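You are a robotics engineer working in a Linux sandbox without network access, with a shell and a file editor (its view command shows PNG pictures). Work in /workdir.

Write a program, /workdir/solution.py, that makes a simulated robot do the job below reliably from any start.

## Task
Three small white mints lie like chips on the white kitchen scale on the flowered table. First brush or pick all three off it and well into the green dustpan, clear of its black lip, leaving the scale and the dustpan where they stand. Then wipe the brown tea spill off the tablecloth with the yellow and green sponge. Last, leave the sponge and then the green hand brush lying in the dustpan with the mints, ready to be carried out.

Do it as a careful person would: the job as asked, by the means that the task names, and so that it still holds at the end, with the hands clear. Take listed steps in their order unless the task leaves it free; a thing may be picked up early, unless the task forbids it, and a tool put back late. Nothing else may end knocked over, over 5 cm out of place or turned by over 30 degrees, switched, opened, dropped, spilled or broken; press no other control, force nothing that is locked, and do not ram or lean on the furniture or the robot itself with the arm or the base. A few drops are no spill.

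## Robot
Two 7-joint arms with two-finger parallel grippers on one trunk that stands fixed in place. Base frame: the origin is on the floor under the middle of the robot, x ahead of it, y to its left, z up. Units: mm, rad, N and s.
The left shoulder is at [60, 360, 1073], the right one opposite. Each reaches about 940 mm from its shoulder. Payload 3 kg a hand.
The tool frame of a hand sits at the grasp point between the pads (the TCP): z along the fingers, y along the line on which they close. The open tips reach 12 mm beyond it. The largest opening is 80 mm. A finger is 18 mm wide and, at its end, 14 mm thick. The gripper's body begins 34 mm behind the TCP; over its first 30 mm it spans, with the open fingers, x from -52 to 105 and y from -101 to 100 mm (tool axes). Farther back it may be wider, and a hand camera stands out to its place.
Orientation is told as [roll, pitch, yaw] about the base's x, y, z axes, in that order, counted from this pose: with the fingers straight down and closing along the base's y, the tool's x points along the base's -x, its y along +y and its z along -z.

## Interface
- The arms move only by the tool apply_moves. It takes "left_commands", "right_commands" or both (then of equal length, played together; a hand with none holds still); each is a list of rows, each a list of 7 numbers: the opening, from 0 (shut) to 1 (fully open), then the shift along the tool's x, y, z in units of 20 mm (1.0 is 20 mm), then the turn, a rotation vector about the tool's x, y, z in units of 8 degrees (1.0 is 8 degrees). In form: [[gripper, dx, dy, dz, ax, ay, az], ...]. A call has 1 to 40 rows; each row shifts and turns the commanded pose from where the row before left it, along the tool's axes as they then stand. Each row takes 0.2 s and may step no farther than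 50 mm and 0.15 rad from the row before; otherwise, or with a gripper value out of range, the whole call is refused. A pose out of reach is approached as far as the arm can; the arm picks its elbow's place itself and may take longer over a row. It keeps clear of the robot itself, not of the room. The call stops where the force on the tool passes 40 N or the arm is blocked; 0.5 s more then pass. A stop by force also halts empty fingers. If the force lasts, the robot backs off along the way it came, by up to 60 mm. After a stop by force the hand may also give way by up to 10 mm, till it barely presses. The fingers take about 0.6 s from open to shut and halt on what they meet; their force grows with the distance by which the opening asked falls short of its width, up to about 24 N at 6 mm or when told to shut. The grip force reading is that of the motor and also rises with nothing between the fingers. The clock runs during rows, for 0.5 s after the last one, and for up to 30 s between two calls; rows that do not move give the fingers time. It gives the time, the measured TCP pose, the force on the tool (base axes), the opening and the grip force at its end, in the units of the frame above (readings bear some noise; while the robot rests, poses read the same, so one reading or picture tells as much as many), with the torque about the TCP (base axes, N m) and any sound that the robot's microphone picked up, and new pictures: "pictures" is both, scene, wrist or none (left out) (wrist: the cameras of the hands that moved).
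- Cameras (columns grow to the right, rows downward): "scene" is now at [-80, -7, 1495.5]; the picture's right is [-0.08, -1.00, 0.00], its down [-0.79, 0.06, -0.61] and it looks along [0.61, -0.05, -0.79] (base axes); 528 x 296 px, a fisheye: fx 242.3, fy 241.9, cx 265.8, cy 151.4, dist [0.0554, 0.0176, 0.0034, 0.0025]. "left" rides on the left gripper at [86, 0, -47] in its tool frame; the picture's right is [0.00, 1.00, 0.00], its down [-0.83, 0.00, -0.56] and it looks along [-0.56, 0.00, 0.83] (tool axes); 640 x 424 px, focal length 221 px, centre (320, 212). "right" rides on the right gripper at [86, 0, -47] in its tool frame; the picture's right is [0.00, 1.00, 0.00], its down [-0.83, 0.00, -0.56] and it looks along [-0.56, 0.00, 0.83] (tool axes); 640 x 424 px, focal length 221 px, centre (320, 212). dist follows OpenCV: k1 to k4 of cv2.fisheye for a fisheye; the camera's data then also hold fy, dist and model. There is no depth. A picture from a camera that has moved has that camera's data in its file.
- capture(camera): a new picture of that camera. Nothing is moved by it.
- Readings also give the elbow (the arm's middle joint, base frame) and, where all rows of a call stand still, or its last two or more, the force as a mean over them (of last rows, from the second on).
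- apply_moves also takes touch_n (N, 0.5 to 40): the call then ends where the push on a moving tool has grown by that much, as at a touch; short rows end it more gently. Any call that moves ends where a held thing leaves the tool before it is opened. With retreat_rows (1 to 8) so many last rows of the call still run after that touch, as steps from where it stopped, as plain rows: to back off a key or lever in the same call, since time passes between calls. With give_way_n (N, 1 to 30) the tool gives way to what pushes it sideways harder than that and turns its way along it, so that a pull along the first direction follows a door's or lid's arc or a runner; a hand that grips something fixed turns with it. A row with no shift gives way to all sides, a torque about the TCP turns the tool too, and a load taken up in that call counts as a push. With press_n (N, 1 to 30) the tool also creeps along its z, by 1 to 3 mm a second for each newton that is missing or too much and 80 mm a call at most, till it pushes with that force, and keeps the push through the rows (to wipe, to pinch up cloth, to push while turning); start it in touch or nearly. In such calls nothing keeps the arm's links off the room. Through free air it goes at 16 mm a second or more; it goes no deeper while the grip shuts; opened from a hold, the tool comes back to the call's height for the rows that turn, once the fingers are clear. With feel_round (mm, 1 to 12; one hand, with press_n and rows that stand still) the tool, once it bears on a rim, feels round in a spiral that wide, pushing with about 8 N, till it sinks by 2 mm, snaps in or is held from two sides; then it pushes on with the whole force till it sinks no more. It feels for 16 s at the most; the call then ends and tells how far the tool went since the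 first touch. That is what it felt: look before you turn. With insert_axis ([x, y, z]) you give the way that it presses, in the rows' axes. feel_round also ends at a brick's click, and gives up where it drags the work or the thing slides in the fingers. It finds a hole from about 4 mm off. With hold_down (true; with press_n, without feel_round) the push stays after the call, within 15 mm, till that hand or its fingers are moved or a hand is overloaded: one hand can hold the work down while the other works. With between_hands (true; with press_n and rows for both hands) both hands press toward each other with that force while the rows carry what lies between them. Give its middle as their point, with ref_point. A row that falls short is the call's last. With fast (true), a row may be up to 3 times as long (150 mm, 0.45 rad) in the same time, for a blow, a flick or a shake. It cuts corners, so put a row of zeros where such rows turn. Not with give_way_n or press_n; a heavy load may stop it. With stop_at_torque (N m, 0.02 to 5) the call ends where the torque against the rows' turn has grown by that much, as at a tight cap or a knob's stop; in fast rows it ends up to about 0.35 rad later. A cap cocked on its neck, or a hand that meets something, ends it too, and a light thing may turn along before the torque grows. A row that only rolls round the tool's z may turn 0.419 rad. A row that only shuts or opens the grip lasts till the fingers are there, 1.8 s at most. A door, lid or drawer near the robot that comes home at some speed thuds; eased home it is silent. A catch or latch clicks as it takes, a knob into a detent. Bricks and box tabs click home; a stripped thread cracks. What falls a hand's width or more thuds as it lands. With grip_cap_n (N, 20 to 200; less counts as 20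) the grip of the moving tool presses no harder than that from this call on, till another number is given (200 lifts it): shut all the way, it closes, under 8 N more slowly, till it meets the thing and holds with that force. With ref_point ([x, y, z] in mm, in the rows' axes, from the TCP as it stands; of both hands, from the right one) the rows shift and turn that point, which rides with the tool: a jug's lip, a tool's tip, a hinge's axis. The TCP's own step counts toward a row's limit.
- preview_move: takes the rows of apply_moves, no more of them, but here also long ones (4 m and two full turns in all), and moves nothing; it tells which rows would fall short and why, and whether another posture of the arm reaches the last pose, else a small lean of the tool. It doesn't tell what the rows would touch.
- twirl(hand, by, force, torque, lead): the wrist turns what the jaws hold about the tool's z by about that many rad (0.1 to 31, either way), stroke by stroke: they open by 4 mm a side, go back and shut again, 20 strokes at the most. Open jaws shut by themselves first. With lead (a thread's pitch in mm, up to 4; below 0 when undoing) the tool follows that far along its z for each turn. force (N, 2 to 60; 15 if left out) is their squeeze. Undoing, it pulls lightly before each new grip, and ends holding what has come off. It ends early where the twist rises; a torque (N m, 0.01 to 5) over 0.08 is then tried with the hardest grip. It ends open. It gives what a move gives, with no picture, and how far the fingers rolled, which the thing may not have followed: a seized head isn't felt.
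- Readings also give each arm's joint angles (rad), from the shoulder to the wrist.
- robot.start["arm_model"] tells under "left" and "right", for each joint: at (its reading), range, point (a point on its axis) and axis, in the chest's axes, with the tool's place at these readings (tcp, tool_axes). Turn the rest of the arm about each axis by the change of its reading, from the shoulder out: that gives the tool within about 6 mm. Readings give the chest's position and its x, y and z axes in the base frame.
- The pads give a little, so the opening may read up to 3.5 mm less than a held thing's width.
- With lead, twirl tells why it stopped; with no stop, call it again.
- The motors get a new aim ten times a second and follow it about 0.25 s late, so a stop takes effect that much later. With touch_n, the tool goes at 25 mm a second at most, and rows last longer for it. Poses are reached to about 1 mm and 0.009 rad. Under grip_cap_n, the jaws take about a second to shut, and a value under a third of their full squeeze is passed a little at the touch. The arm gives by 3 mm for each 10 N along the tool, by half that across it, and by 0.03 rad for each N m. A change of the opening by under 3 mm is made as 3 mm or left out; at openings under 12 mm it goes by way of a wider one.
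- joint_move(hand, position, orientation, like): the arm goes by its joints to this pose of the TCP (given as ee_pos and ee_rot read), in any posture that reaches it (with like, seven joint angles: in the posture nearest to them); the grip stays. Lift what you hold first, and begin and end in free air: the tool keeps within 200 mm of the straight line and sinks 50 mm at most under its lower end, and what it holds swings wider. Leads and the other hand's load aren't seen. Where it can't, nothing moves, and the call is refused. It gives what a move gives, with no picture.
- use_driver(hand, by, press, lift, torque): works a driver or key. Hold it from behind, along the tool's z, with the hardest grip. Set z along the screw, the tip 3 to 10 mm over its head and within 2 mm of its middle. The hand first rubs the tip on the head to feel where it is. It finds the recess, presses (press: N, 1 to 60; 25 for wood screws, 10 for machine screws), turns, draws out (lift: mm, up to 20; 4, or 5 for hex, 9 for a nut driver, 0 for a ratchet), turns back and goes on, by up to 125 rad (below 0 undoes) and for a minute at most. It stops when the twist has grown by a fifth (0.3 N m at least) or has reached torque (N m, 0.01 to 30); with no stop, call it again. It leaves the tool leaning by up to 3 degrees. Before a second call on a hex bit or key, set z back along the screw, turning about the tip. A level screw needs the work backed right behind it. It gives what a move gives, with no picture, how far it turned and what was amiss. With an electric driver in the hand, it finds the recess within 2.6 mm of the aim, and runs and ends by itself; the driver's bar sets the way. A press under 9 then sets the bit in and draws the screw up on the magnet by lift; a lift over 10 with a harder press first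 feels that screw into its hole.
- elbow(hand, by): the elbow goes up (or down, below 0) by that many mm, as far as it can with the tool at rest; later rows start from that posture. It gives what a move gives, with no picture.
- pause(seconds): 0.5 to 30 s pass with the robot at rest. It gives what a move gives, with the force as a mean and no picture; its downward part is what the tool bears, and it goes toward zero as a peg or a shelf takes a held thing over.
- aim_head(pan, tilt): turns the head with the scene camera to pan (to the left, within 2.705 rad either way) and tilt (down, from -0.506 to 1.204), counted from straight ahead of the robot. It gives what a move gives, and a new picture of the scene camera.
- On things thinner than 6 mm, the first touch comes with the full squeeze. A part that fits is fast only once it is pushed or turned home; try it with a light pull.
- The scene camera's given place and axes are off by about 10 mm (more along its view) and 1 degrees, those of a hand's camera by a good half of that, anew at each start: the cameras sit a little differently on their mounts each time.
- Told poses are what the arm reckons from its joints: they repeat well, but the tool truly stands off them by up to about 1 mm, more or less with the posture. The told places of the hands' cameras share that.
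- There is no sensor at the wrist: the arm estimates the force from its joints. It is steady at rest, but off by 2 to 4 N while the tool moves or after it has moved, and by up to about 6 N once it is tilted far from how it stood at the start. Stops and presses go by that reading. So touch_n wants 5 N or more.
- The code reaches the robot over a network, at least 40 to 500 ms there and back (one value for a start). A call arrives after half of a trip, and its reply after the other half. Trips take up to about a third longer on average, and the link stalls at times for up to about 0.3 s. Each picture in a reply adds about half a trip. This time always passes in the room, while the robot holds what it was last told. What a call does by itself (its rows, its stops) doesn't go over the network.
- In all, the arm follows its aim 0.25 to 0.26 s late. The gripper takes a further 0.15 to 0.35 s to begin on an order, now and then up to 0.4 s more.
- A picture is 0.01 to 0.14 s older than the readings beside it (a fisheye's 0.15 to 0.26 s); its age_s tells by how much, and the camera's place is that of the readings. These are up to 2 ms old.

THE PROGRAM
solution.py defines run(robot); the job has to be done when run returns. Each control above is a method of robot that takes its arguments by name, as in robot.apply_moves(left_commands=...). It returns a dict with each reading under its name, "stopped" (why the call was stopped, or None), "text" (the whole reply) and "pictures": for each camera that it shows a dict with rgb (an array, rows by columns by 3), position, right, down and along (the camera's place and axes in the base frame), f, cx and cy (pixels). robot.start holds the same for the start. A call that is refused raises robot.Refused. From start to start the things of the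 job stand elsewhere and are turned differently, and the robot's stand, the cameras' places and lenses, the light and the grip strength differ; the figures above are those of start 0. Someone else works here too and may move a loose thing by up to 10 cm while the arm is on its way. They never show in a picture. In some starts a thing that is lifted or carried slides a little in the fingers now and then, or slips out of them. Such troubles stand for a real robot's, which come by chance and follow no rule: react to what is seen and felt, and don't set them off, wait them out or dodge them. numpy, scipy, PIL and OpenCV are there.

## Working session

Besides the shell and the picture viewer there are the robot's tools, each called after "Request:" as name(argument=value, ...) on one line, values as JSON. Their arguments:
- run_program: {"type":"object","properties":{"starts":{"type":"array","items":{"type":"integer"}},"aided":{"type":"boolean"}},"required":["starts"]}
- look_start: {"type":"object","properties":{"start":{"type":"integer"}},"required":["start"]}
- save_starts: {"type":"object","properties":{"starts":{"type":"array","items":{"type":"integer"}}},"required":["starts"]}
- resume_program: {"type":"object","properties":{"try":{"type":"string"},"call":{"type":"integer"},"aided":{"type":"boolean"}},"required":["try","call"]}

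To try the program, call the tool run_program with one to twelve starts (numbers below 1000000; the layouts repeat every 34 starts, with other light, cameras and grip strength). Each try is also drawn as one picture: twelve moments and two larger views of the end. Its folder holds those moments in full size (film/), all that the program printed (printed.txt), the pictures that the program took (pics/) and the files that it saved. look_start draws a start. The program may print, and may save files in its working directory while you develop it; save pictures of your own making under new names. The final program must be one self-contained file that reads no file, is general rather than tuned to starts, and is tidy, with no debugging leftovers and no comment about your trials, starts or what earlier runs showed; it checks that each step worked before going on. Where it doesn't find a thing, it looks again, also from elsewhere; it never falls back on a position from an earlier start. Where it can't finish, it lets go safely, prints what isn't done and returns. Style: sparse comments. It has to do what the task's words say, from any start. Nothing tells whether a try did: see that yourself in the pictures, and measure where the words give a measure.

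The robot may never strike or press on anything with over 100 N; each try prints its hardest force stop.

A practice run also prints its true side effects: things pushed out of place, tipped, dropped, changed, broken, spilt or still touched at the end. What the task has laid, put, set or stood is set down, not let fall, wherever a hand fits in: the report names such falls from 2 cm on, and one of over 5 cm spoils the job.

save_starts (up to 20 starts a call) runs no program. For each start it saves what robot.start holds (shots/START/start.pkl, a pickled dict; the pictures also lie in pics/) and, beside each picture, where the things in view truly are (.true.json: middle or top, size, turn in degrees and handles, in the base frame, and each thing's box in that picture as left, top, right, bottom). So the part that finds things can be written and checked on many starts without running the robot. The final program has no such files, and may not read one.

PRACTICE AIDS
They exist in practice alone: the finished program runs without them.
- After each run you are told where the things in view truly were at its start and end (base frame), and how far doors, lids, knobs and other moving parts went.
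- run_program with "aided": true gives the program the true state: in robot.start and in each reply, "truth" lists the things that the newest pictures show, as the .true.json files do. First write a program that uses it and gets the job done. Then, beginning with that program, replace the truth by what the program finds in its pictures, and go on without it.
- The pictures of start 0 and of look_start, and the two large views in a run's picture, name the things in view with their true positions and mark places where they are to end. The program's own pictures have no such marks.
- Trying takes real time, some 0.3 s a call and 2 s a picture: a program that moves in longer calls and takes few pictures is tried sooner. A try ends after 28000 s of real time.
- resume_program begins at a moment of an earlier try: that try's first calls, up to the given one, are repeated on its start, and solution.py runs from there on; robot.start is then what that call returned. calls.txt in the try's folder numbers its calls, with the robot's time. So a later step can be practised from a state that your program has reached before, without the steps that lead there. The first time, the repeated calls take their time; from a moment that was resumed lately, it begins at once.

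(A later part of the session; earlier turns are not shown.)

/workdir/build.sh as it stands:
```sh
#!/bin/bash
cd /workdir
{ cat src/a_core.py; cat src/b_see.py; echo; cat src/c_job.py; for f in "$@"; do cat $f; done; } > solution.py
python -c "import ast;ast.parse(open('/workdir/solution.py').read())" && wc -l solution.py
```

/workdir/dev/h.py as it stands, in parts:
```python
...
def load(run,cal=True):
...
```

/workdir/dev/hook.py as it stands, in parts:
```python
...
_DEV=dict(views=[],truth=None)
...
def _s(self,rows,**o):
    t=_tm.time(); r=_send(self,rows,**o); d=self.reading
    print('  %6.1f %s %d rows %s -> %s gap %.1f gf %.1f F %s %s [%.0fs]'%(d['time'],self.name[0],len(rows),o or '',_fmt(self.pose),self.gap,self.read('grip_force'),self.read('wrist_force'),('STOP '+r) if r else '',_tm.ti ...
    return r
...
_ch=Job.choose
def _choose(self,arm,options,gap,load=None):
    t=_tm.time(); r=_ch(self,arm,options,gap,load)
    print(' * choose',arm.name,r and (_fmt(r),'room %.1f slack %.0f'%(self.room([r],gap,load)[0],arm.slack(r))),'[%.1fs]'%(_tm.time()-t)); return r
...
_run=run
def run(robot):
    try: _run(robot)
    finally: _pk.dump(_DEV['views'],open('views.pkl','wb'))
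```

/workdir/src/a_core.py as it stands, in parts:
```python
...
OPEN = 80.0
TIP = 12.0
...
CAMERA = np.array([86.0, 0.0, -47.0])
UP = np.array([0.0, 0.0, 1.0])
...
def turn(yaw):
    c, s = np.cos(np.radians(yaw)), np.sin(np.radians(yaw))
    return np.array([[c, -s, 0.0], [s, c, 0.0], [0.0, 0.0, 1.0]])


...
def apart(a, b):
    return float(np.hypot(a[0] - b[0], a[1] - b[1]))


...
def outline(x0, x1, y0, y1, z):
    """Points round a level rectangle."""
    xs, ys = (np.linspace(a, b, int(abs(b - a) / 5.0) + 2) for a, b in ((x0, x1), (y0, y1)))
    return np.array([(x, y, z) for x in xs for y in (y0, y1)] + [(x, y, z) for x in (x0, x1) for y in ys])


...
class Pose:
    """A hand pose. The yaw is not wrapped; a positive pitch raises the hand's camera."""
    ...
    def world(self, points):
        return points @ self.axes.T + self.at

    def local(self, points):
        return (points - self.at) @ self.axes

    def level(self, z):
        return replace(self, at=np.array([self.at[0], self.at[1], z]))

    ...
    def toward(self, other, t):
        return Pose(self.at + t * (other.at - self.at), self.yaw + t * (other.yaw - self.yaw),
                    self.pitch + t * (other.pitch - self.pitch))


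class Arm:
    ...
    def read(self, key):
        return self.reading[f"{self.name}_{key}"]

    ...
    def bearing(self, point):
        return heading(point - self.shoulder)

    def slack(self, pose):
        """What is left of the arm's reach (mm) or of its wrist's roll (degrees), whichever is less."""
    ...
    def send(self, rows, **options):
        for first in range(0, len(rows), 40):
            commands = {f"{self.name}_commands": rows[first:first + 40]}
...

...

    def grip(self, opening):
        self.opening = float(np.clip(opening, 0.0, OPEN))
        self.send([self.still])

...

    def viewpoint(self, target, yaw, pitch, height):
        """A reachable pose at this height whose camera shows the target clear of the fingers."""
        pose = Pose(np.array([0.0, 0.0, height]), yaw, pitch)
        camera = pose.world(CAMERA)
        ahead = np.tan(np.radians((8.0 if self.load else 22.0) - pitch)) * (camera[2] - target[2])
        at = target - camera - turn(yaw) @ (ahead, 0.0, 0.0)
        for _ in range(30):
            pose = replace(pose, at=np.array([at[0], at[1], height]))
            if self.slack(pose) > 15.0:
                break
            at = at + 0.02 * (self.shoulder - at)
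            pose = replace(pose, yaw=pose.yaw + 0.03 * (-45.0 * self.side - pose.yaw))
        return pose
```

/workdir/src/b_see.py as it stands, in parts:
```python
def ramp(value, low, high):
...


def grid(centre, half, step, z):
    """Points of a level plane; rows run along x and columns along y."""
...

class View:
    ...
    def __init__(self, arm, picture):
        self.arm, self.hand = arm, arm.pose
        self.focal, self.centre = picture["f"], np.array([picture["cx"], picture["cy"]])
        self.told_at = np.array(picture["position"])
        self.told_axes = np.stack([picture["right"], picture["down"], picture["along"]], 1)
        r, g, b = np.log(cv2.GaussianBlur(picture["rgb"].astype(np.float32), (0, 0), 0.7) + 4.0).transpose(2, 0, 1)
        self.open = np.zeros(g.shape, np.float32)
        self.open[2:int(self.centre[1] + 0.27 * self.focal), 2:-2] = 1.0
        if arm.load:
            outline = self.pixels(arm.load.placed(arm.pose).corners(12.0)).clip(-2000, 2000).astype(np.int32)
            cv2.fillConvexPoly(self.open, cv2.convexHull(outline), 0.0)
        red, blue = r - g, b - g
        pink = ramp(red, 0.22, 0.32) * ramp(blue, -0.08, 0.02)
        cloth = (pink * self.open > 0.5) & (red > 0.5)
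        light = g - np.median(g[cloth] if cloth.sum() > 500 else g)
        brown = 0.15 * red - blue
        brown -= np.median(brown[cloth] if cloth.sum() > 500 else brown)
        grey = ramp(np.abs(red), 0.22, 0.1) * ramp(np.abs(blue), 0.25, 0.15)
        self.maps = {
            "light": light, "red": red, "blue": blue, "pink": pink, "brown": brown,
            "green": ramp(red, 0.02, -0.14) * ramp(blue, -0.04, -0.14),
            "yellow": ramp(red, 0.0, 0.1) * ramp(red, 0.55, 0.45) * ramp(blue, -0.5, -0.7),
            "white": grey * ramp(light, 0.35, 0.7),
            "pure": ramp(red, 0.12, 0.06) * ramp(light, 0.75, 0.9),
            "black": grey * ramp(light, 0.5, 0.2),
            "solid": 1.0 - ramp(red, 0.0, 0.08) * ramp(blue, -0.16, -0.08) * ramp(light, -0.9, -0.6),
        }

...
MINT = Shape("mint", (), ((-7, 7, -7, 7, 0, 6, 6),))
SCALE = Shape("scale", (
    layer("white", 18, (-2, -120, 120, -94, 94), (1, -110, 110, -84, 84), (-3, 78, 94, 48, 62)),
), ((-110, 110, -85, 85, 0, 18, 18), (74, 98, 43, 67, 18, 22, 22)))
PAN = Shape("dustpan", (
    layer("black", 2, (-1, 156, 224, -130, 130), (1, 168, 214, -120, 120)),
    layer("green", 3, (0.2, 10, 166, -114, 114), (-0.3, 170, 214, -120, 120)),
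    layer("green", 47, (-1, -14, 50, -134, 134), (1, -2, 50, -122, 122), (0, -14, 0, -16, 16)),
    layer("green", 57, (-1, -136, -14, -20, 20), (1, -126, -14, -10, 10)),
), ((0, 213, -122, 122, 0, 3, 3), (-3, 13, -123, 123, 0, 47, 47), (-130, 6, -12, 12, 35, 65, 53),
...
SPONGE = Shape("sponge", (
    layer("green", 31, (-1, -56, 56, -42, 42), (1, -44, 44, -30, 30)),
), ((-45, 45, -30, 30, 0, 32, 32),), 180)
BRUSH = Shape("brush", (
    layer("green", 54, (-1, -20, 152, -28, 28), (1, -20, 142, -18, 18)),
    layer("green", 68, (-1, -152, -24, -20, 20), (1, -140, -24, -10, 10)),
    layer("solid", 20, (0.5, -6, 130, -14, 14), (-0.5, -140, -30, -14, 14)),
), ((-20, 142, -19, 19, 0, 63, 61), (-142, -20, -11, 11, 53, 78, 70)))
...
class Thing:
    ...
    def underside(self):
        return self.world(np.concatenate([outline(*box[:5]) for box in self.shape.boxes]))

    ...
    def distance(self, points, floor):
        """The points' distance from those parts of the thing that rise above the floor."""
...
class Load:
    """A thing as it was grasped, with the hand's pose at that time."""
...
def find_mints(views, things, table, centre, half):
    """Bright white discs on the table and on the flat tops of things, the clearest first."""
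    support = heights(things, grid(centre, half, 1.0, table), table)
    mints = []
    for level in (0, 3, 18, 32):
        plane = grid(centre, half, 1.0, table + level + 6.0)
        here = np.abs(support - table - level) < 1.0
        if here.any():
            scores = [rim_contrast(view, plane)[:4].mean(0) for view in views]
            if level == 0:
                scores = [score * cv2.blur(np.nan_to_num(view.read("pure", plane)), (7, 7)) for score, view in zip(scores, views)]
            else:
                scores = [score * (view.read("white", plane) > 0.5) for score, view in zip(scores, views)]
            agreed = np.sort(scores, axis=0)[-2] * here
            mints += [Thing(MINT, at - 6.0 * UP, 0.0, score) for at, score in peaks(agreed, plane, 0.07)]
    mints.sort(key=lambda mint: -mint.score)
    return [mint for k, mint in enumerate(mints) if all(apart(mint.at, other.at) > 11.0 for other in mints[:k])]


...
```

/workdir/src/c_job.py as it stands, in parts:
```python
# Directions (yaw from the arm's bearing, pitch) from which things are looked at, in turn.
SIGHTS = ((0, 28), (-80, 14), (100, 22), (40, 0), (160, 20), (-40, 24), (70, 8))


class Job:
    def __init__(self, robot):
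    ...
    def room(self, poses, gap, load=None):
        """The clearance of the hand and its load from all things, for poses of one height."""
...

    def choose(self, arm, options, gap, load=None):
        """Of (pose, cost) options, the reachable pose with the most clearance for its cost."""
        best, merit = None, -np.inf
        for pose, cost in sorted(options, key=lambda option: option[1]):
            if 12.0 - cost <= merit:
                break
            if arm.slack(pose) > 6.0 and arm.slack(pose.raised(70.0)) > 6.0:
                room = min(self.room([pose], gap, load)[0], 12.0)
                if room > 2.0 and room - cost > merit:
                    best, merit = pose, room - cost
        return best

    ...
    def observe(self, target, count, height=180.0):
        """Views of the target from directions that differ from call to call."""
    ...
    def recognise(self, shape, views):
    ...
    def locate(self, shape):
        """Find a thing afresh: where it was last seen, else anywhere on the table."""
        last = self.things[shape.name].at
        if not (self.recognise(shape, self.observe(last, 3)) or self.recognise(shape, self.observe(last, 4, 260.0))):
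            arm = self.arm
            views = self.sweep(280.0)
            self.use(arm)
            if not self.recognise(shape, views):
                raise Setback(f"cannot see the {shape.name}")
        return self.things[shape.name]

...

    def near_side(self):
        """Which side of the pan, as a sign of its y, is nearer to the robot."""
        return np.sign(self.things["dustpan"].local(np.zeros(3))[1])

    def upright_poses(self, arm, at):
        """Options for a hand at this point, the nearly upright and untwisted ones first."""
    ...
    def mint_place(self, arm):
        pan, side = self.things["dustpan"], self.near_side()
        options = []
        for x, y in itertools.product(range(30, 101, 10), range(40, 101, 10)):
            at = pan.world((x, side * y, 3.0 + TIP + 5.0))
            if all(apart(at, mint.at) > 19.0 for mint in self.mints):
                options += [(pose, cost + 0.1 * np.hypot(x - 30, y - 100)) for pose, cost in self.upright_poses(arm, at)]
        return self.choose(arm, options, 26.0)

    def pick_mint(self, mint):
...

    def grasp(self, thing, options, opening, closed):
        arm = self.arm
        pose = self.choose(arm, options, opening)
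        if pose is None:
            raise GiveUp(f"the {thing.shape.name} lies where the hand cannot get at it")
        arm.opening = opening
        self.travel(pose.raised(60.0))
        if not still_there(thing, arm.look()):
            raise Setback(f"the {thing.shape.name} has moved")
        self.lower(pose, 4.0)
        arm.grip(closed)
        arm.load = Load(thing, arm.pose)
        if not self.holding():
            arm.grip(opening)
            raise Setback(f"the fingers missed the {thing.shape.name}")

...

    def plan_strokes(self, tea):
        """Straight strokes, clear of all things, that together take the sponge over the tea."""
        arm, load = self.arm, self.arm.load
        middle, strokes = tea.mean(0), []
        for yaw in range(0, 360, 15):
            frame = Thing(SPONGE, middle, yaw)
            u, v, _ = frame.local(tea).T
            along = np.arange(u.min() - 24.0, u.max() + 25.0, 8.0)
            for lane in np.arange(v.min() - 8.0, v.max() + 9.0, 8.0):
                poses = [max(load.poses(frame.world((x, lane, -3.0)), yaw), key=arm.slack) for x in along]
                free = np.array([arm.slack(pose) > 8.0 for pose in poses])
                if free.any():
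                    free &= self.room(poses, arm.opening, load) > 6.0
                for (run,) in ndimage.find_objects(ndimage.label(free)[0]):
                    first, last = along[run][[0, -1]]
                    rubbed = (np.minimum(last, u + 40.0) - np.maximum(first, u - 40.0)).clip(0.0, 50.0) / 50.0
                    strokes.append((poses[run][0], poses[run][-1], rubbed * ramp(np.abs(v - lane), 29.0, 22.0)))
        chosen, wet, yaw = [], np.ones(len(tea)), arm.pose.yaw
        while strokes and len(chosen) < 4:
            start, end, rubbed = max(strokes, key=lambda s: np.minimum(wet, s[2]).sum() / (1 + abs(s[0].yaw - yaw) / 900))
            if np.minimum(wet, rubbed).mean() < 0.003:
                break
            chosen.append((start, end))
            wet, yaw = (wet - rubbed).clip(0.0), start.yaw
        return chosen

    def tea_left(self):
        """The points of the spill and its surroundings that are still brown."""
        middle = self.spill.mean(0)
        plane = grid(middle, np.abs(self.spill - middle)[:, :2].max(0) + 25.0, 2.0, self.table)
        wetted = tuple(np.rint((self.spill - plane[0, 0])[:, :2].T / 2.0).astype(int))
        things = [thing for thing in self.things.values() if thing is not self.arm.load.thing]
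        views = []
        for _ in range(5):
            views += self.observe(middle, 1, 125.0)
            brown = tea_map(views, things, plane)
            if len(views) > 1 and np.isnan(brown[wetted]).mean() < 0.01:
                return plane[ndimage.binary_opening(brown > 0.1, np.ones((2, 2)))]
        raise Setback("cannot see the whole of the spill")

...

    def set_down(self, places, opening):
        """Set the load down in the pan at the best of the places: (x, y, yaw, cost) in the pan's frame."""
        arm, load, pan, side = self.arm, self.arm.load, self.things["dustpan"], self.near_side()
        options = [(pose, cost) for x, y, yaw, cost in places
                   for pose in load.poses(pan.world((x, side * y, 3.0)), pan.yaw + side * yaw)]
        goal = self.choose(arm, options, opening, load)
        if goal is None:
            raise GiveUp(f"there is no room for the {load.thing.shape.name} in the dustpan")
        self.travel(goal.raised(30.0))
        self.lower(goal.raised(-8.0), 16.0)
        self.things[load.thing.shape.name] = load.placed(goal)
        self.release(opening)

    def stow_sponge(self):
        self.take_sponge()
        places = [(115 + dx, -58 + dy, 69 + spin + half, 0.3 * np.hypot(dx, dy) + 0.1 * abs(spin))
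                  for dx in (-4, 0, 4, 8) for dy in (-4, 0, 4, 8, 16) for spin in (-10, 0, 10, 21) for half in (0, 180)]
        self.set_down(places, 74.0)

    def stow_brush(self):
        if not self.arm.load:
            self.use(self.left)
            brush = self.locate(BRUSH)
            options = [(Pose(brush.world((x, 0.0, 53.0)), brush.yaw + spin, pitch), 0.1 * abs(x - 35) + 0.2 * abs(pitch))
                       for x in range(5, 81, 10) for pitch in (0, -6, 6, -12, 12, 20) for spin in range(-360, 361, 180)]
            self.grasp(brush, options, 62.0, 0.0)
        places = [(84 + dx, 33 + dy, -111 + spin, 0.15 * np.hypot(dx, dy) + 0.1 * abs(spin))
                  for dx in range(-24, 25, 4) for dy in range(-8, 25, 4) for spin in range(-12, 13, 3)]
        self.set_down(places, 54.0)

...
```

View /workdir/dev/m.png

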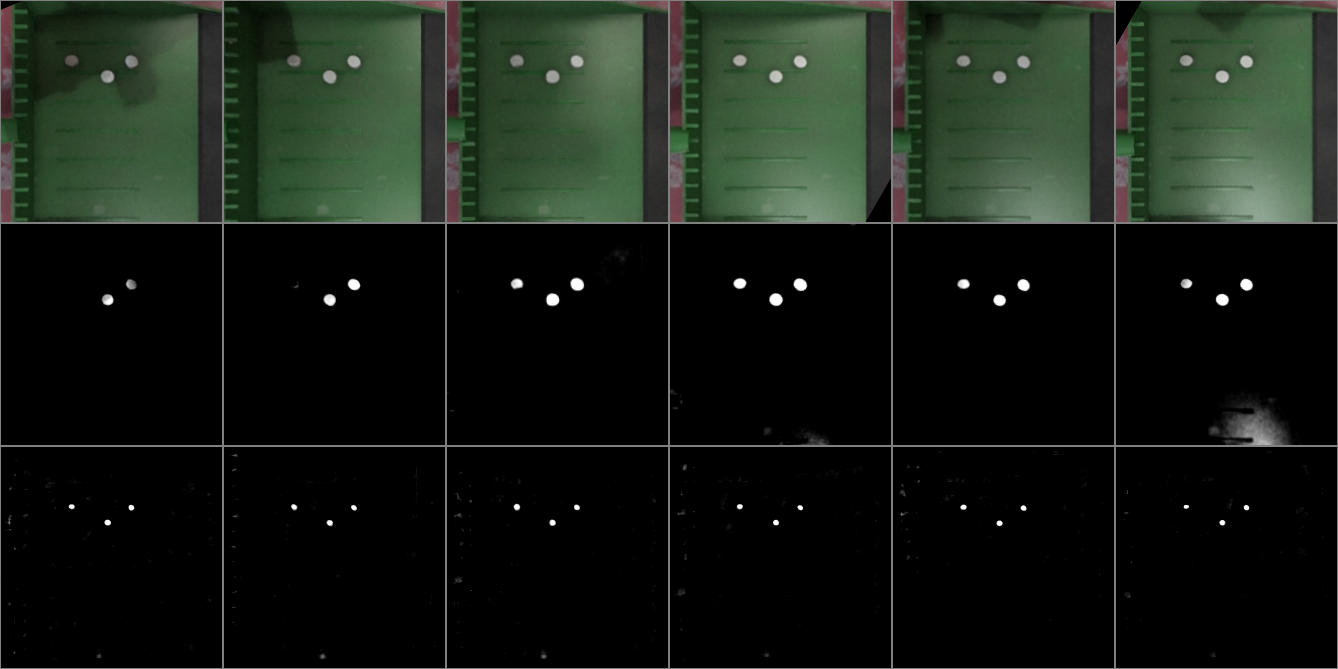

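```bash
cd /workdir; python - <<'E'
def sub(f,*pairs):
    s=open(f).read()
    for a,b in pairs:
        assert s.count(a)==1,(f,a,s.count(a))
        s=s.replace(a,b)
    open(f,'w').write(s)
sub('src/b_see.py',
('''"pink": pink, "brown": brown,''','''"pink": pink, "brown": brown, "grey": grey,'''),
('''view.read("white", plane) > 0.5''','''view.read("grey", plane) > 0.5'''),
('''        return self.world(np.concatenate([outline(*box[:5]) for box in self.shape.boxes]))''',
 '''        return self.world(np.concatenate([outline(x0, x1, y0 * part, y1 * part, z)
                                          for x0, x1, y0, y1, z, *_ in self.shape.boxes for part in (0.3, 1.0)]))'''),
('''(-1, -152, -24, -20, 20), (1, -140, -24, -10, 10)''','''(-0.8, -152, -24, -20, 20), (1.5, -140, -24, -10, 10)'''),
('''(0.5, -6, 130, -14, 14), (-0.5, -140, -30, -14, 14)''','''(0.5, -6, 130, -14, 14), (-0.3, -140, -30, -14, 14)'''),
)
s=open('src/a_core.py').read()
a=s.index('    def viewpoint')
s=s[:a]+'''    def viewpoint(self, target, yaw, pitch, height):
        """A reachable pose at this height, turned much as asked, that shows the target clear of the fingers."""
        asked = Pose(np.zeros(3), yaw, pitch)
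        farthest = Pose(np.zeros(3), self.bearing(target), -15.0)
        for t in np.linspace(0.0, 1.0, 11):
            pose = asked.toward(farthest, t).level(height)
            camera = pose.world(CAMERA)
            ahead = np.tan(np.radians((8.0 if self.load else 22.0) - pose.pitch)) * (camera[2] - target[2])
            pose = replace(pose, at=target - camera - turn(pose.yaw) @ (ahead, 0.0, 0.0)).level(height)
            if self.slack(pose) > 15.0:
                break
        return pose
'''
s=s.replace('''    def grip(self, opening):
        self.opening = float(np.clip(opening, 0.0, OPEN))
        self.send([self.still])''','''    def grip(self, opening, force=20.0):
        self.opening = opening
        self.send([self.still], grip_cap_n=force)''')
open('src/a_core.py','w').write(s)
s=open('src/c_job.py').read()
a=s.index('    def plan_strokes'); b=s.index('    def tea_left')
s=s[:a]+'''    def strokes_along(self, tea, yaw):
        """Parallel strokes, clear of all things, that rub the most of the tea; and the share that they miss."""
        arm, frame = self.arm, Thing(SPONGE, tea.mean(0), yaw)
        u, v, _ = frame.local(tea).T
        along, strokes = np.arange(u.min() - 24.0, u.max() + 25.0, 8.0), []
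        for lane in np.arange(v.min() - 8.0, v.max() + 9.0, 6.0):
            poses = [max(arm.load.poses(frame.world((x, lane, -3.0)), yaw), key=arm.slack) for x in along]
            free = np.array([arm.slack(pose) > 8.0 for pose in poses])
            if free.any():
                free &= self.room(poses, arm.opening, arm.load) > 6.0
            for (run,) in ndimage.find_objects(ndimage.label(free)[0]):
                first, last = along[run][[0, -1]]
                rubbed = ramp(np.minimum(last, u + 40.0) - np.maximum(first, u - 40.0), 0.0, 40.0)
                strokes.append((poses[run][0], poses[run][-1], rubbed * ramp(np.abs(v - lane), 29.0, 24.0)))
        chosen, wet = [], np.ones(len(tea))
        while strokes and len(chosen) < 3:
            start, end, rubbed = max(strokes, key=lambda stroke: np.minimum(wet, stroke[2]).sum())
            if np.minimum(wet, rubbed).mean() < 0.002:
                break
            chosen.append((start, end))
            wet = (wet - rubbed).clip(0.0)
        return chosen, wet.mean()

    def plan_strokes(self, tea):
        plans = [self.strokes_along(tea, yaw) for yaw in range(0, 360, 15)]
        costs = [missed + sum(0.005 + abs(start.yaw - self.arm.pose.yaw) / 2e4 for start, _ in strokes)
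                 for strokes, missed in plans]
        return plans[np.argmin(costs)][0]

'''+s[b:]
open('src/c_job.py','w').write(s)
sub('src/c_job.py',
('''    def choose(self, arm, options, gap, load=None):''','''    def choose(self, arm, options, gap, load=None, enough=12.0):'''),
('''            if 12.0 - cost <= merit:''','''            if enough - cost <= merit:'''),
('''room = min(self.room([pose], gap, load)[0], 12.0)''','''room = min(self.room([pose], gap, load)[0], enough)'''),
('''        pan, side = self.things["dustpan"], self.near_side()
        options = []
        for x, y in itertools.product(range(30, 101, 10), range(40, 101, 10)):
            at = pan.world((x, side * y, 3.0 + TIP + 5.0))
            if all(apart(at, mint.at) > 19.0 for mint in self.mints):
                options += [(pose, cost + 0.1 * np.hypot(x - 30, y - 100)) for pose, cost in self.upright_poses(arm, at)]
        return self.choose(arm, options, 26.0)
''','''        """A pose that sets a mint into the pan's near back corner, clear of where the brush will lie."""
        brush, options = Thing(BRUSH, *self.in_pan(*BRUSH_PLACE)), []
        for x, y in itertools.product(range(26, 101, 6), range(44, 105, 6)):
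            at = self.in_pan(x, y, 0.0)[0]
            if all(apart(at, mint.at) > 19.0 for mint in self.mints):
                cost = 0.03 * x + 0.3 * max(32.0 - brush.distance(at[None], 0.0, 10.0)[0], 0.0)
                options += [(pose, cost + extra) for pose, extra in self.upright_poses(arm, at + (TIP + 5.0) * UP)]
        return self.choose(arm, options, 26.0, enough=6.0)
'''),
('''    def near_side(self):
        """Which side of the pan, as a sign of its y, is nearer to the robot."""
        return np.sign(self.things["dustpan"].local(np.zeros(3))[1])
''','''    def in_pan(self, x, y, yaw):
        """A place and yaw on the pan's floor: x from its back wall, y from its middle toward the robot's side."""
        pan = self.things["dustpan"]
        side = np.sign(pan.local(np.zeros(3))[1])
        return pan.world((x, side * y, 3.0)), pan.yaw + side * yaw
'''),
('''        arm, load, pan, side = self.arm, self.arm.load, self.things["dustpan"], self.near_side()
        options = [(pose, cost) for x, y, yaw, cost in places
                   for pose in load.poses(pan.world((x, side * y, 3.0)), pan.yaw + side * yaw)]
''','''        arm, load = self.arm, self.arm.load
        options = [(pose, 0.25 * np.hypot(x, y) + 0.15 * abs(spin))
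                   for x in range(-24, 25, 4) for y in range(-12, 25, 4) for spin in range(-16, 17, 4)
                   for yaw in range(0, 360, load.thing.shape.period)
                   for pose in load.poses(*self.in_pan(*np.add(place, (x, y, yaw + spin))))]
'''),
('''    def set_down(self, places, opening):
        """Set the load down in the pan at the best of the places: (x, y, yaw, cost) in the pan's frame."""''','''    def set_down(self, place, opening):
        """Set the load down in the pan, as near to its place as there is room."""'''),
('''        goal = self.choose(arm, options, opening, load)''','''        goal = self.choose(arm, options, opening, load, 9.0)'''),
('''        places = [(115 + dx, -58 + dy, 69 + spin + half, 0.3 * np.hypot(dx, dy) + 0.1 * abs(spin))
                  for dx in (-4, 0, 4, 8) for dy in (-4, 0, 4, 8, 16) for spin in (-10, 0, 10, 21) for half in (0, 180)]
        self.set_down(places, 74.0)''','''        self.set_down(SPONGE_PLACE, 74.0)'''),
('''        places = [(84 + dx, 33 + dy, -111 + spin, 0.15 * np.hypot(dx, dy) + 0.1 * abs(spin))
                  for dx in range(-24, 25, 4) for dy in range(-8, 25, 4) for spin in range(-12, 13, 3)]
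        self.set_down(places, 54.0)''','''        self.set_down(BRUSH_PLACE, 54.0)'''),
('''(-40, 24), (70, 8))
''','''(-40, 24), (70, 8))
SPONGE_PLACE = (121.0, -56.0, 76.0)
BRUSH_PLACE = (74.0, 32.0, -104.0)
'''),
('''self.observe(last, 3)) or self.recognise(shape, self.observe(last, 4, 260.0))''','''self.observe(last, 3, 220.0)) or self.recognise(shape, self.observe(last, 4, 280.0))'''),
('''    def grasp(self, thing, options, opening, closed):
        arm = self.arm
''','''    def grasp(self, thing, options, opening, closed):
        arm = self.arm
        options = [(pose, cost + abs(pose.yaw + 30.0) / 100.0) for pose, cost in options]
'''),
('''        arm.grip(closed)
''','''        arm.grip(closed, 40.0)
'''),
)
sub('src/c_job.py',('brush.distance(at[None], 0.0, 10.0)[0]','brush.distance(at[None], 0.0)[0]'),
('''        brush, options = Thing(BRUSH, *self.in_pan(*BRUSH_PLACE)), []''','''        head = replace(BRUSH, boxes=BRUSH.boxes[:1])
        brush, options = Thing(head, *self.in_pan(*BRUSH_PLACE)), []'''))
sub('dev/hook.py',
('''def _choose(self,arm,options,gap,load=None):
    t=_tm.time(); r=_ch(self,arm,options,gap,load)''','''def _choose(self,arm,options,gap,load=None,*a,**k):
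    t=_tm.time(); r=_ch(self,arm,options,gap,load,*a,**k)'''),
("('STOP '+r) if r else ''","('STOP '+r[:90]) if r else 'elb %.0f'%self.read('elbow')[2]"),
('''    try: _run(robot)
    finally: _pk.dump(_DEV['views'],open('views.pkl','wb'))''','''    try: _run(robot)
    finally:
        _pk.dump(_DEV['views'],open('views.pkl','wb')); _LOG.close()
import builtins as _bi
_LOG=open('log.txt','w')
def print(*a):
    _bi.print(*a,file=_LOG,flush=True)
    if not str(a[0]).startswith((' ','Done')): _bi.print(*a)'''))
E
cat > dev/sub.py <<'E'
def sub(f,*pairs):
    f='/workdir/'+f
    s=open(f).read()
    for a,b in pairs:
        assert s.count(a)==1,(f,a,s.count(a))
        s=s.replace(a,b)
    open(f,'w').write(s)
def between(f,a,b,new):
    f='/workdir/'+f
    s=open(f).read(); i=s.index(a); j=s.index(b,i) if b else len(s)
    open(f,'w').write(s[:i]+new+s[j:])
E
./build.sh dev/hook.py
cat > dev/t12.py <<'E'
import pickle,time
exec(open('/workdir/src/a_core.py').read()+open('/workdir/src/b_see.py').read()+open('/workdir/src/c_job.py').read())
class R: start=pickle.load(open('/workdir/shots/0/start.pkl','rb'))
for o in ((0,0),(0,100),(-100,50),(-50,100),(50,100)):
    j=Job(R); o=np.r_[o,750.]
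    j.things=dict(scale=Thing(SCALE,o+(620,-260,0),0),dustpan=Thing(PAN,o+(600,100,0),90),sponge=Thing(SPONGE,o+(520,-80,0),90),brush=Thing(BRUSH,o+(780,70,0),-88))
    s=''
    for k in range(3):
        t=time.time(); p=j.mint_place(j.right)
        if p is None: s+=' none'; break
        s+=' %s yaw %.0f pitch %.0f room %.1f [%.1f]|'%(j.things['dustpan'].local(p.at)[:2].round(),p.yaw,p.pitch,j.room([p],26.)[0],time.time()-t)
        j.mints.append(Thing(MINT,p.level(753).at,0))
    print(o[:2],s)
    sp=j.things['sponge']; j.left.load=Load(sp,Pose(sp.at+26*UP,-90)); j.left.opening=40
    g=grid(o[:2]+(682,-70),(35,46),3,750).reshape(-1,3); g=g[np.hypot((g[:,0]-o[0]-682)/36,(g[:,1]-o[1]+70)/47)<1]
    t=time.time(); st=j.plan_strokes(g); print('   ',[((a.at-o).round().tolist(),(b.at-o).round().tolist(),a.yaw) for a,b in st],round(time.time()-t,1))
E
python dev/t12.py
```

```text
973 solution.py
[0. 0.]  [62. 92.] yaw 22 pitch 0 room 6.9 [0.3]| [38. 74.] yaw 92 pitch 0 room 5.7 [0.2]| [86. 86.] yaw 39 pitch 0 room 6.4 [0.1]|
    [([702.0, -65.0, 23.0], [671.0, -73.0, 23.0], np.float64(15.0)), ([708.0, -88.0, 23.0], [669.0, -98.0, 23.0], np.float64(15.0)), ([696.0, -42.0, 23.0], [672.0, -48.0, 23.0], np.float64(15.0))] 1.3
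[  0. 100.]  [32. 68.] yaw 96 pitch 0 room 5.7 [0.2]| [62. 92.] yaw 171 pitch 0 room 7.0 [0.2]| [86. 86.] yaw 156 pitch 0 room 7.0 [0.1]|
    [([702.0, -65.0, 23.0], [671.0, -73.0, 23.0], np.float64(15.0)), ([708.0, -88.0, 23.0], [669.0, -98.0, 23.0], np.float64(15.0)), ([696.0, -42.0, 23.0], [672.0, -48.0, 23.0], np.float64(15.0))] 1.4
[-100.   50.]  [62. 92.] yaw 168 pitch 0 room 7.0 [0.3]| [38. 74.] yaw 93 pitch 0 room 5.6 [0.3]| [86. 86.] yaw 152 pitch 0 room 6.9 [0.1]|
    [([702.0, -65.0, 23.0], [671.0, -73.0, 23.0], np.float64(15.0)), ([708.0, -88.0, 23.0], [669.0, -98.0, 23.0], np.float64(15.0)), ([696.0, -42.0, 23.0], [672.0, -48.0, 23.0], np.float64(15.0))] 1.4
[-50. 100.]  [62. 92.] yaw 166 pitch 0 room 7.0 [0.3]| [38. 74.] yaw 92 pitch 0 room 5.7 [0.3]| [86. 86.] yaw 151 pitch 0 room 6.2 [0.1]|
    [([702.0, -65.0, 23.0], [671.0, -73.0, 23.0], np.float64(15.0)), ([708.0, -88.0, 23.0], [669.0, -98.0, 23.0], np.float64(15.0)), ([696.0, -42.0, 23.0], [672.0, -48.0, 23.0], np.float64(15.0))] 1.4
[ 50. 100.]  [62. 98.] yaw 177 pitch 0 room 7.0 [0.3]| [32. 74.] yaw 94 pitch 0 room 4.4 [0.2]| [98. 68.] yaw 249 pitch 16 room 7.7 [0.6]|
    [([702.0, -65.0, 23.0], [671.0, -73.0, 23.0], np.float64(15.0)), ([708.0, -88.0, 23.0], [669.0, -98.0, 23.0], np.float64(15.0)), ([696.0, -42.0, 23.0], [672.0, -48.0, 23.0], np.float64(15.0))] 1.4
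```

```bash
cd /workdir; python - <<'E'
exec(open('dev/sub.py').read())
sub('src/c_job.py',
('def strokes_along(self, tea, yaw):','def strokes_along(self, tea, yaw, broadside):'),
('''        u, v, _ = frame.local(tea).T
''','''        length, width = (30.0, 45.0) if broadside else (45.0, 30.0)
        u, v, _ = frame.local(tea).T
'''),
('''            poses = [max(arm.load.poses(frame.world((x, lane, -3.0)), yaw), key=arm.slack) for x in along]''',
'''            places = frame.world([(x, lane, -3.0) for x in along])
            poses = [max(arm.load.poses(at, yaw + 90.0 * broadside), key=arm.slack) for at in places]'''),
('''ramp(np.minimum(last, u + 40.0) - np.maximum(first, u - 40.0), 0.0, 40.0)''','''ramp(np.minimum(last, u + length) - np.maximum(first, u - length), 5.0, 50.0)'''),
('''ramp(np.abs(v - lane), 29.0, 24.0)''','''ramp(width - np.abs(v - lane), 1.0, 7.0)'''),
('''[self.strokes_along(tea, yaw) for yaw in range(0, 360, 15)]''','''[self.strokes_along(tea, yaw, broadside) for yaw in range(0, 360, 15) for broadside in (False, True)]'''),
('''            if all(apart(at, mint.at) > 19.0 for mint in self.mints):
                cost = 0.03 * x + 0.3 * max(32.0 - brush.distance(at[None], 0.0)[0], 0.0)
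''','''            spare = brush.distance(at[None], 0.0)[0]
            if spare > 12.0 and all(apart(at, mint.at) > 19.0 for mint in self.mints):
                cost = 0.03 * x + 0.3 * max(32.0 - spare, 0.0)
'''))
E
python dev/t12.py; ./build.sh dev/hook.py
```

```text
[0. 0.]  [62. 92.] yaw 22 pitch 0 room 6.9 [0.3]| [38. 74.] yaw 92 pitch 0 room 5.7 [0.3]| [86. 86.] yaw 39 pitch 0 room 6.4 [0.1]|
    [([696.0, -114.0, 23.0], [678.0, -44.0, 23.0], np.float64(15.0)), ([696.0, -114.0, 23.0], [678.0, -44.0, 23.0], np.float64(15.0)), ([704.0, -95.0, 23.0], [689.0, -41.0, 23.0], np.float64(15.0))] 2.6
[  0. 100.]  [32. 68.] yaw 96 pitch 0 room 5.7 [0.2]| [62. 92.] yaw 171 pitch 0 room 7.0 [0.2]| [86. 86.] yaw 156 pitch 0 room 7.0 [0.1]|
    [([698.0, -121.0, 23.0], [678.0, -44.0, 23.0], np.float64(15.0)), ([698.0, -121.0, 23.0], [678.0, -44.0, 23.0], np.float64(15.0)), ([712.0, -126.0, 23.0], [689.0, -41.0, 23.0], np.float64(15.0))] 2.5
[-100.   50.]  [62. 92.] yaw 168 pitch 0 room 7.0 [0.3]| [38. 74.] yaw 93 pitch 0 room 5.6 [0.3]| [86. 86.] yaw 152 pitch 0 room 6.9 [0.1]|
    [([698.0, -121.0, 23.0], [678.0, -44.0, 23.0], np.float64(15.0)), ([698.0, -121.0, 23.0], [678.0, -44.0, 23.0], np.float64(15.0)), ([712.0, -126.0, 23.0], [689.0, -41.0, 23.0], np.float64(15.0))] 2.6
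[-50. 100.]  [62. 92.] yaw 166 pitch 0 room 7.0 [0.3]| [38. 74.] yaw 92 pitch 0 room 5.7 [0.2]| [86. 86.] yaw 151 pitch 0 room 6.2 [0.1]|
    [([698.0, -121.0, 23.0], [678.0, -44.0, 23.0], np.float64(15.0)), ([698.0, -121.0, 23.0], [678.0, -44.0, 23.0], np.float64(15.0)), ([712.0, -126.0, 23.0], [689.0, -41.0, 23.0], np.float64(15.0))] 2.6
[ 50. 100.]  [62. 98.] yaw 177 pitch 0 room 7.0 [0.3]| [32. 74.] yaw 94 pitch 0 room 4.4 [0.2]| [98. 68.] yaw 249 pitch 16 room 7.7 [0.6]|
    [([698.0, -121.0, 23.0], [678.0, -44.0, 23.0], np.float64(15.0)), ([698.0, -121.0, 23.0], [678.0, -44.0, 23.0], np.float64(15.0)), ([708.0, -110.0, 23.0], [689.0, -41.0, 23.0], np.float64(15.0))] 2.7
976 solution.py
```

Request:
run_program(starts=[1,2,3,4,5,6,8,9,12,13], aided=true)

```text
start 1: the program ran to its end; ended at 349 s after 132 calls; force stops 0; side effects: none; picture: runs/008_start1/film.png
truly, at the start (base frame, mm): mint middle [506.0, -288.0, 771.0], turned -46.0 degrees; dustpan middle [550.0, 192.0, 782.0], turned 90.0 degrees; mint middle [481.0, -175.0, 771.0], turned -128.0 degrees; mint middle [553.0, -135.0, 771.0], turned 148.0 degrees; sponge middle [491.0, -46.0, 766.0]; hand brush middle [750.0, 59.0, 789.0], turned 90.0 degrees; kitchen scale middle [570.0, -210.0, 759.0], turned 90.0 degrees; tied handle middle [772.0, 464.0, 836.0]; marker pen middle [800.0, 240.0, 759.0], turned 102.0 degrees; finished bucket middle [770.0, 465.0, 825.0], turned 160.0 degrees; kitchen scale tare button middle [656.0, -155.0, 769.0], slid to -0.0 (shut 0.0, open 2.0); single paper bucket middle [853.0, -192.0, 824.0], turned 100.0 degrees; plastic bag middle [784.0, -416.0, 760.0]; paper bucket middle [748.0, -600.0, 840.0], turned 90.0 degrees; paper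 bucket middle [748.0, -600.0, 832.0], turned 30.0 degrees; paper bucket middle [748.0, -600.0, 824.0], turned 105.0 degrees
truly, at the end (base frame, mm): dustpan middle [550.0, 192.0, 782.0], turned 90.0 degrees; hand brush middle [516.0, 224.0, 792.0], turned -14.0 degrees
truly, parts that move: kitchen scale tare button slides from 0 (shut) to 2 (open) mm: -0 at the start, -0 to -0 on the way, -0 at the end
Setback: the left hand was stopped on its way: stopped in row 2 (left hand): the held thing left the tool; the commanded pose is now the measured one
Setback: the left hand was stopped on its way: stopped in row 5 (left hand): the held thing left the tool; the commanded pose is now the measured one

start 2: the program ran to its end; ended at 198 s after 76 calls; force stops 0; side effects: sponge was laid on the spill, not wiped over it; picture: runs/008_start2/film.png
truly, at the start (base frame, mm): mint middle [477.0, -151.0, 771.0], turned 64.0 degrees; dustpan middle [550.0, 242.0, 782.0], turned 90.0 degrees; mint middle [555.0, -230.0, 771.0], turned -167.0 degrees; mint middle [605.0, -172.0, 771.0], turned 28.0 degrees; sponge middle [506.0, 13.0, 766.0]; hand brush middle [750.0, 110.0, 789.0], turned 90.0 degrees; kitchen scale middle [570.0, -160.0, 759.0], turned 90.0 degrees; kitchen scale tare button middle [656.0, -105.0, 769.0], slid to -0.0 (shut 0.0, open 2.0); single paper bucket middle [853.0, -141.0, 824.0], turned 101.0 degrees; plastic bag middle [784.0, -365.0, 760.0]; marker pen middle [800.0, 290.0, 759.0], turned 102.0 degrees; paper bucket middle [748.0, -550.0, 840.0], turned 90.0 degrees; paper bucket middle [748.0, -550.0, 832.0], turned 30.0 degrees; paper bucket middle [748.0, -550.0, 824.0], turned 105.0 degrees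; packing sleeve middle [748.0, -550.0, 845.0]; tied handle middle [772.0, 515.0, 836.0]
truly, at the end (base frame, mm): dustpan middle [550.0, 242.0, 782.0], turned 90.0 degrees; sponge middle [506.0, 13.0, 766.0]; hand brush middle [750.0, 110.0, 789.0], turned 90.0 degrees
truly, parts that move: kitchen scale tare button slides from 0 (shut) to 2 (open) mm: -0 at the start, -0 to -0 on the way, -0 at the end
Stopped, as the sponge cannot get at the tea. Not done: wiping up the tea; leaving the sponge in the dustpan; leaving the brush in the dustpan.

start 3: the program ran to its end; ended at 283 s after 113 calls; force stops 0; side effects: none; picture: runs/008_start3/film.png
truly, at the start (base frame, mm): mint middle [627.0, -146.0, 771.0], turned 141.0 degrees; dustpan middle [550.0, 192.0, 782.0], turned 90.0 degrees; mint middle [477.0, -187.0, 771.0], turned -30.0 degrees; mint middle [623.0, -216.0, 771.0], turned -126.0 degrees; sponge middle [515.0, -39.0, 766.0]; hand brush middle [750.0, 59.0, 789.0], turned 90.0 degrees; kitchen scale middle [570.0, -210.0, 759.0], turned 90.0 degrees; kitchen scale tare button middle [656.0, -155.0, 769.0], slid to -0.0 (shut 0.0, open 2.0); single paper bucket middle [853.0, -192.0, 824.0], turned 100.0 degrees; paper bucket middle [748.0, -600.0, 840.0], turned 90.0 degrees; paper bucket middle [748.0, -600.0, 832.0], turned 30.0 degrees; plastic bag middle [784.0, -416.0, 760.0]; paper bucket middle [748.0, -600.0, 824.0], turned 105.0 degrees; packing sleeve middle [748.0, -600.0, 845.0]
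truly, at the end (base frame, mm): dustpan middle [550.0, 192.0, 782.0], turned 90.0 degrees; sponge middle [606.0, 272.0, 770.0]; hand brush middle [519.0, 223.0, 792.0], turned -14.0 degrees
truly, parts that move: kitchen scale tare button slides from 0 (shut) to 2 (open) mm: -0 at the start, -0 to -0 on the way, -0 at the end

start 4: the program ran to its end; ended at 295 s after 110 calls; force stops 0; side effects: none; picture: runs/008_start4/film.png
truly, at the start (base frame, mm): mint middle [556.0, -315.0, 771.0], turned -61.0 degrees; dustpan middle [600.0, 142.0, 782.0], turned 90.0 degrees; mint middle [659.0, -314.0, 771.0], turned 175.0 degrees; mint middle [561.0, -221.0, 771.0], turned 136.0 degrees; sponge middle [488.0, -100.0, 766.0]; hand brush middle [780.0, 111.0, 789.0], turned 94.0 degrees; kitchen scale middle [620.0, -260.0, 759.0], turned 90.0 degrees; kitchen scale tare button middle [706.0, -205.0, 769.0], slid to -0.0 (shut 0.0, open 2.0)
truly, at the end (base frame, mm): mint middle [526.0, 140.0, 756.0], turned -19.0 degrees; dustpan middle [600.0, 142.0, 782.0], turned 90.0 degrees; sponge middle [657.0, 222.0, 770.0]; hand brush middle [567.0, 175.0, 792.0], turned -14.0 degrees
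truly, parts that move: kitchen scale tare button slides from 0 (shut) to 2 (open) mm: -0 at the start, -0 to -0 on the way, -0 at the end

start 5: the program ran to its end; ended at 326 s after 113 calls; force stops 0; side effects: none; picture: runs/008_start5/film.png
truly, at the start (base frame, mm): mint middle [439.0, -146.0, 771.0], turned -56.0 degrees; dustpan middle [500.0, 192.0, 782.0], turned 90.0 degrees; mint middle [569.0, -243.0, 771.0], turned 2.0 degrees; mint middle [523.0, -246.0, 771.0], turned -166.0 degrees; sponge middle [455.0, -52.0, 766.0]; hand brush middle [678.0, 130.0, 789.0], turned -87.0 degrees; kitchen scale tare button middle [606.0, -155.0, 769.0], slid to -0.0 (shut 0.0, open 2.0); kitchen scale middle [520.0, -210.0, 759.0], turned 90.0 degrees; single paper bucket middle [803.0, -191.0, 824.0], turned 101.0 degrees; plastic bag middle [734.0, -415.0, 760.0]; paper bucket middle [698.0, -600.0, 840.0], turned 90.0 degrees; paper bucket middle [698.0, -600.0, 832.0], turned 30.0 degrees; paper bucket middle [698.0, -600.0, 824.0], turned 105.0 degrees; packing sleeve middle [698.0, -600.0, 845.0]; marker pen middle [750.0, 240.0, 759.0], turned 102.0 degrees; tied handle middle [722.0, 465.0, 836.0]
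truly, at the end (base frame, mm): dustpan middle [500.0, 192.0, 782.0], turned 90.0 degrees; sponge middle [557.0, 271.0, 770.0]; hand brush middle [467.0, 223.0, 792.0], turned -14.0 degrees; paper bucket middle [698.0, -600.0, 840.0], turned 90.0 degrees; paper bucket middle [698.0, -600.0, 832.0], turned 30.0 degrees; paper bucket middle [698.0, -600.0, 824.0], turned 105.0 degrees; packing sleeve middle [698.0, -600.0, 845.0]
truly, parts that move: kitchen scale tare button slides from 0 (shut) to 2 (open) mm: -0 at the start, -0 to -0 on the way, -0 at the end

start 6: the program ran to its end; ended at 313 s after 113 calls; force stops 0; side effects: none; picture: runs/008_start6/film.png
truly, at the start (base frame, mm): mint middle [485.0, -336.0, 771.0], turned -83.0 degrees; dustpan middle [550.0, 142.0, 782.0], turned 90.0 degrees; mint middle [625.0, -182.0, 771.0], turned -56.0 degrees; mint middle [489.0, -241.0, 771.0], turned -119.0 degrees; sponge middle [458.0, -106.0, 766.0]; hand brush middle [727.0, 54.0, 789.0], turned 84.0 degrees; kitchen scale middle [570.0, -260.0, 759.0], turned 90.0 degrees; kitchen scale tare button middle [656.0, -205.0, 769.0], slid to -0.0 (shut 0.0, open 2.0); paper bucket middle [748.0, -650.0, 840.0], turned 90.0 degrees; paper bucket middle [748.0, -650.0, 832.0], turned 30.0 degrees; paper bucket middle [748.0, -650.0, 824.0], turned 105.0 degrees
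truly, at the end (base frame, mm): dustpan middle [550.0, 142.0, 782.0], turned 90.0 degrees; sponge middle [607.0, 222.0, 770.0]; hand brush middle [518.0, 174.0, 792.0], turned -14.0 degrees
truly, parts that move: kitchen scale tare button slides from 0 (shut) to 2 (open) mm: -0 at the start, -0 to -0 on the way, -0 at the end

start 8: the program ran to its end; ended at 181 s after 76 calls; force stops 0; side effects: sponge was laid on the spill, not wiped over it; picture: runs/008_start8/film.png
truly, at the start (base frame, mm): mint middle [619.0, -256.0, 771.0], turned 110.0 degrees; dustpan middle [550.0, 192.0, 782.0], turned 90.0 degrees; mint middle [547.0, -242.0, 771.0], turned 71.0 degrees; mint middle [569.0, -276.0, 771.0], turned 53.0 degrees; sponge middle [510.0, -44.0, 766.0]; hand brush middle [750.0, 60.0, 789.0], turned 90.0 degrees; paper bucket middle [748.0, -600.0, 840.0], turned 90.0 degrees; paper bucket middle [748.0, -600.0, 832.0], turned 30.0 degrees; kitchen scale middle [570.0, -210.0, 759.0], turned 90.0 degrees; paper bucket middle [748.0, -600.0, 824.0], turned 105.0 degrees; packing sleeve middle [748.0, -600.0, 845.0]; marker pen middle [800.0, 240.0, 759.0], turned 102.0 degrees; plastic bag middle [784.0, -415.0, 760.0]; kitchen scale tare button middle [656.0, -155.0, 769.0], slid to -0.0 (shut 0.0, open 2.0); tied handle middle [772.0, 465.0, 836.0]; single paper bucket middle [853.0, -191.0, 824.0], turned 101.0 degrees
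truly, at the end (base frame, mm): dustpan middle [550.0, 192.0, 782.0], turned 90.0 degrees; mint middle [465.0, 237.0, 757.0], turned 156.0 degrees; sponge middle [511.0, -45.0, 766.0]; hand brush middle [750.0, 60.0, 789.0], turned 90.0 degrees
truly, parts that move: kitchen scale tare button slides from 0 (shut) to 2 (open) mm: -0 at the start, -0 to -0 on the way, -0 at the end
Stopped, as the sponge cannot get at the tea. Not done: wiping up the tea; leaving the sponge in the dustpan; leaving the brush in the dustpan.

start 9: the program ran to its end; ended at 303 s after 110 calls; force stops 0; side effects: none; picture: runs/008_start9/film.png
truly, at the start (base frame, mm): mint middle [606.0, -193.0, 771.0], turned 121.0 degrees; dustpan middle [600.0, 142.0, 782.0], turned 90.0 degrees; mint middle [678.0, -237.0, 771.0], turned 122.0 degrees; mint middle [539.0, -245.0, 771.0], turned -158.0 degrees; sponge middle [521.0, -106.0, 766.0]; hand brush middle [800.0, 10.0, 789.0], turned 90.0 degrees; kitchen scale middle [620.0, -260.0, 759.0], turned 90.0 degrees
truly, at the end (base frame, mm): dustpan middle [600.0, 142.0, 782.0], turned 90.0 degrees; sponge middle [655.0, 220.0, 770.0]; hand brush middle [569.0, 172.0, 792.0], turned -14.0 degrees
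truly, parts that move: kitchen scale tare button slides from 0 (shut) to 2 (open) mm: -0 at the start, -0 to -0 on the way, -0 at the end

start 12: the program ran to its end; ended at 318 s after 122 calls; force stops 0; side effects: none; picture: runs/008_start12/film.png
truly, at the start (base frame, mm): mint middle [557.0, -202.0, 771.0], turned -140.0 degrees; dustpan middle [550.0, 192.0, 782.0], turned 90.0 degrees; mint middle [475.0, -284.0, 771.0], turned -68.0 degrees; mint middle [607.0, -212.0, 771.0], turned -73.0 degrees; sponge middle [505.0, -60.0, 766.0]; hand brush middle [730.0, 194.0, 789.0], turned -85.0 degrees; kitchen scale middle [570.0, -210.0, 759.0], turned 90.0 degrees; marker pen middle [800.0, 240.0, 759.0], turned 102.0 degrees; kitchen scale tare button middle [656.0, -155.0, 769.0], slid to -0.0 (shut 0.0, open 2.0); tied handle middle [772.0, 465.0, 836.0]; long loose string middle [926.0, 156.0, 766.0]; finished bucket middle [770.0, 465.0, 825.0], turned 160.0 degrees; long loose string middle [937.0, 174.0, 762.0]; long loose string middle [928.0, 78.0, 760.0]; single paper bucket middle [853.0, -191.0, 824.0], turned 101.0 degrees; plastic bag middle [784.0, -415.0, 760.0]
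truly, at the end (base frame, mm): dustpan middle [550.0, 192.0, 782.0], turned 90.0 degrees; sponge middle [607.0, 272.0, 770.0]; hand brush middle [517.0, 224.0, 792.0], turned -13.0 degrees
truly, parts that move: kitchen scale tare button slides from 0 (shut) to 2 (open) mm: -0 at the start, -0 to -0 on the way, -0 at the end
Setback: the mint is no longer there

start 13: the program ran to its end; ended at 299 s after 113 calls; force stops 0; side effects: none; picture: runs/008_start13/film.png
truly, at the start (base frame, mm): mint middle [530.0, -201.0, 771.0], turned -131.0 degrees; dustpan middle [550.0, 192.0, 782.0], turned 90.0 degrees; mint middle [543.0, -286.0, 771.0], turned -69.0 degrees; mint middle [545.0, -136.0, 771.0], turned 50.0 degrees; sponge middle [532.0, -51.0, 766.0]; hand brush middle [733.0, 121.0, 789.0], turned -86.0 degrees; kitchen scale middle [570.0, -210.0, 759.0], turned 90.0 degrees; kitchen scale tare button middle [656.0, -155.0, 769.0], slid to -0.0 (shut 0.0, open 2.0); marker pen middle [800.0, 240.0, 759.0], turned 102.0 degrees; single paper bucket middle [853.0, -191.0, 824.0], turned 101.0 degrees; tied handle middle [772.0, 465.0, 836.0]; plastic bag middle [784.0, -415.0, 760.0]; finished bucket middle [770.0, 465.0, 825.0], turned 160.0 degrees; long loose string middle [926.0, 156.0, 766.0]; paper bucket middle [748.0, -600.0, 840.0], turned 90.0 degrees; paper bucket middle [748.0, -600.0, 832.0], turned 30.0 degrees
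truly, at the end (base frame, mm): dustpan middle [550.0, 192.0, 782.0], turned 90.0 degrees; sponge middle [608.0, 270.0, 770.0]; hand brush middle [520.0, 223.0, 792.0], turned -14.0 degrees
truly, parts that move: kitchen scale tare button slides from 0 (shut) to 2 (open) mm: -0 at the start, -0 to -0 on the way, -0 at the end
```

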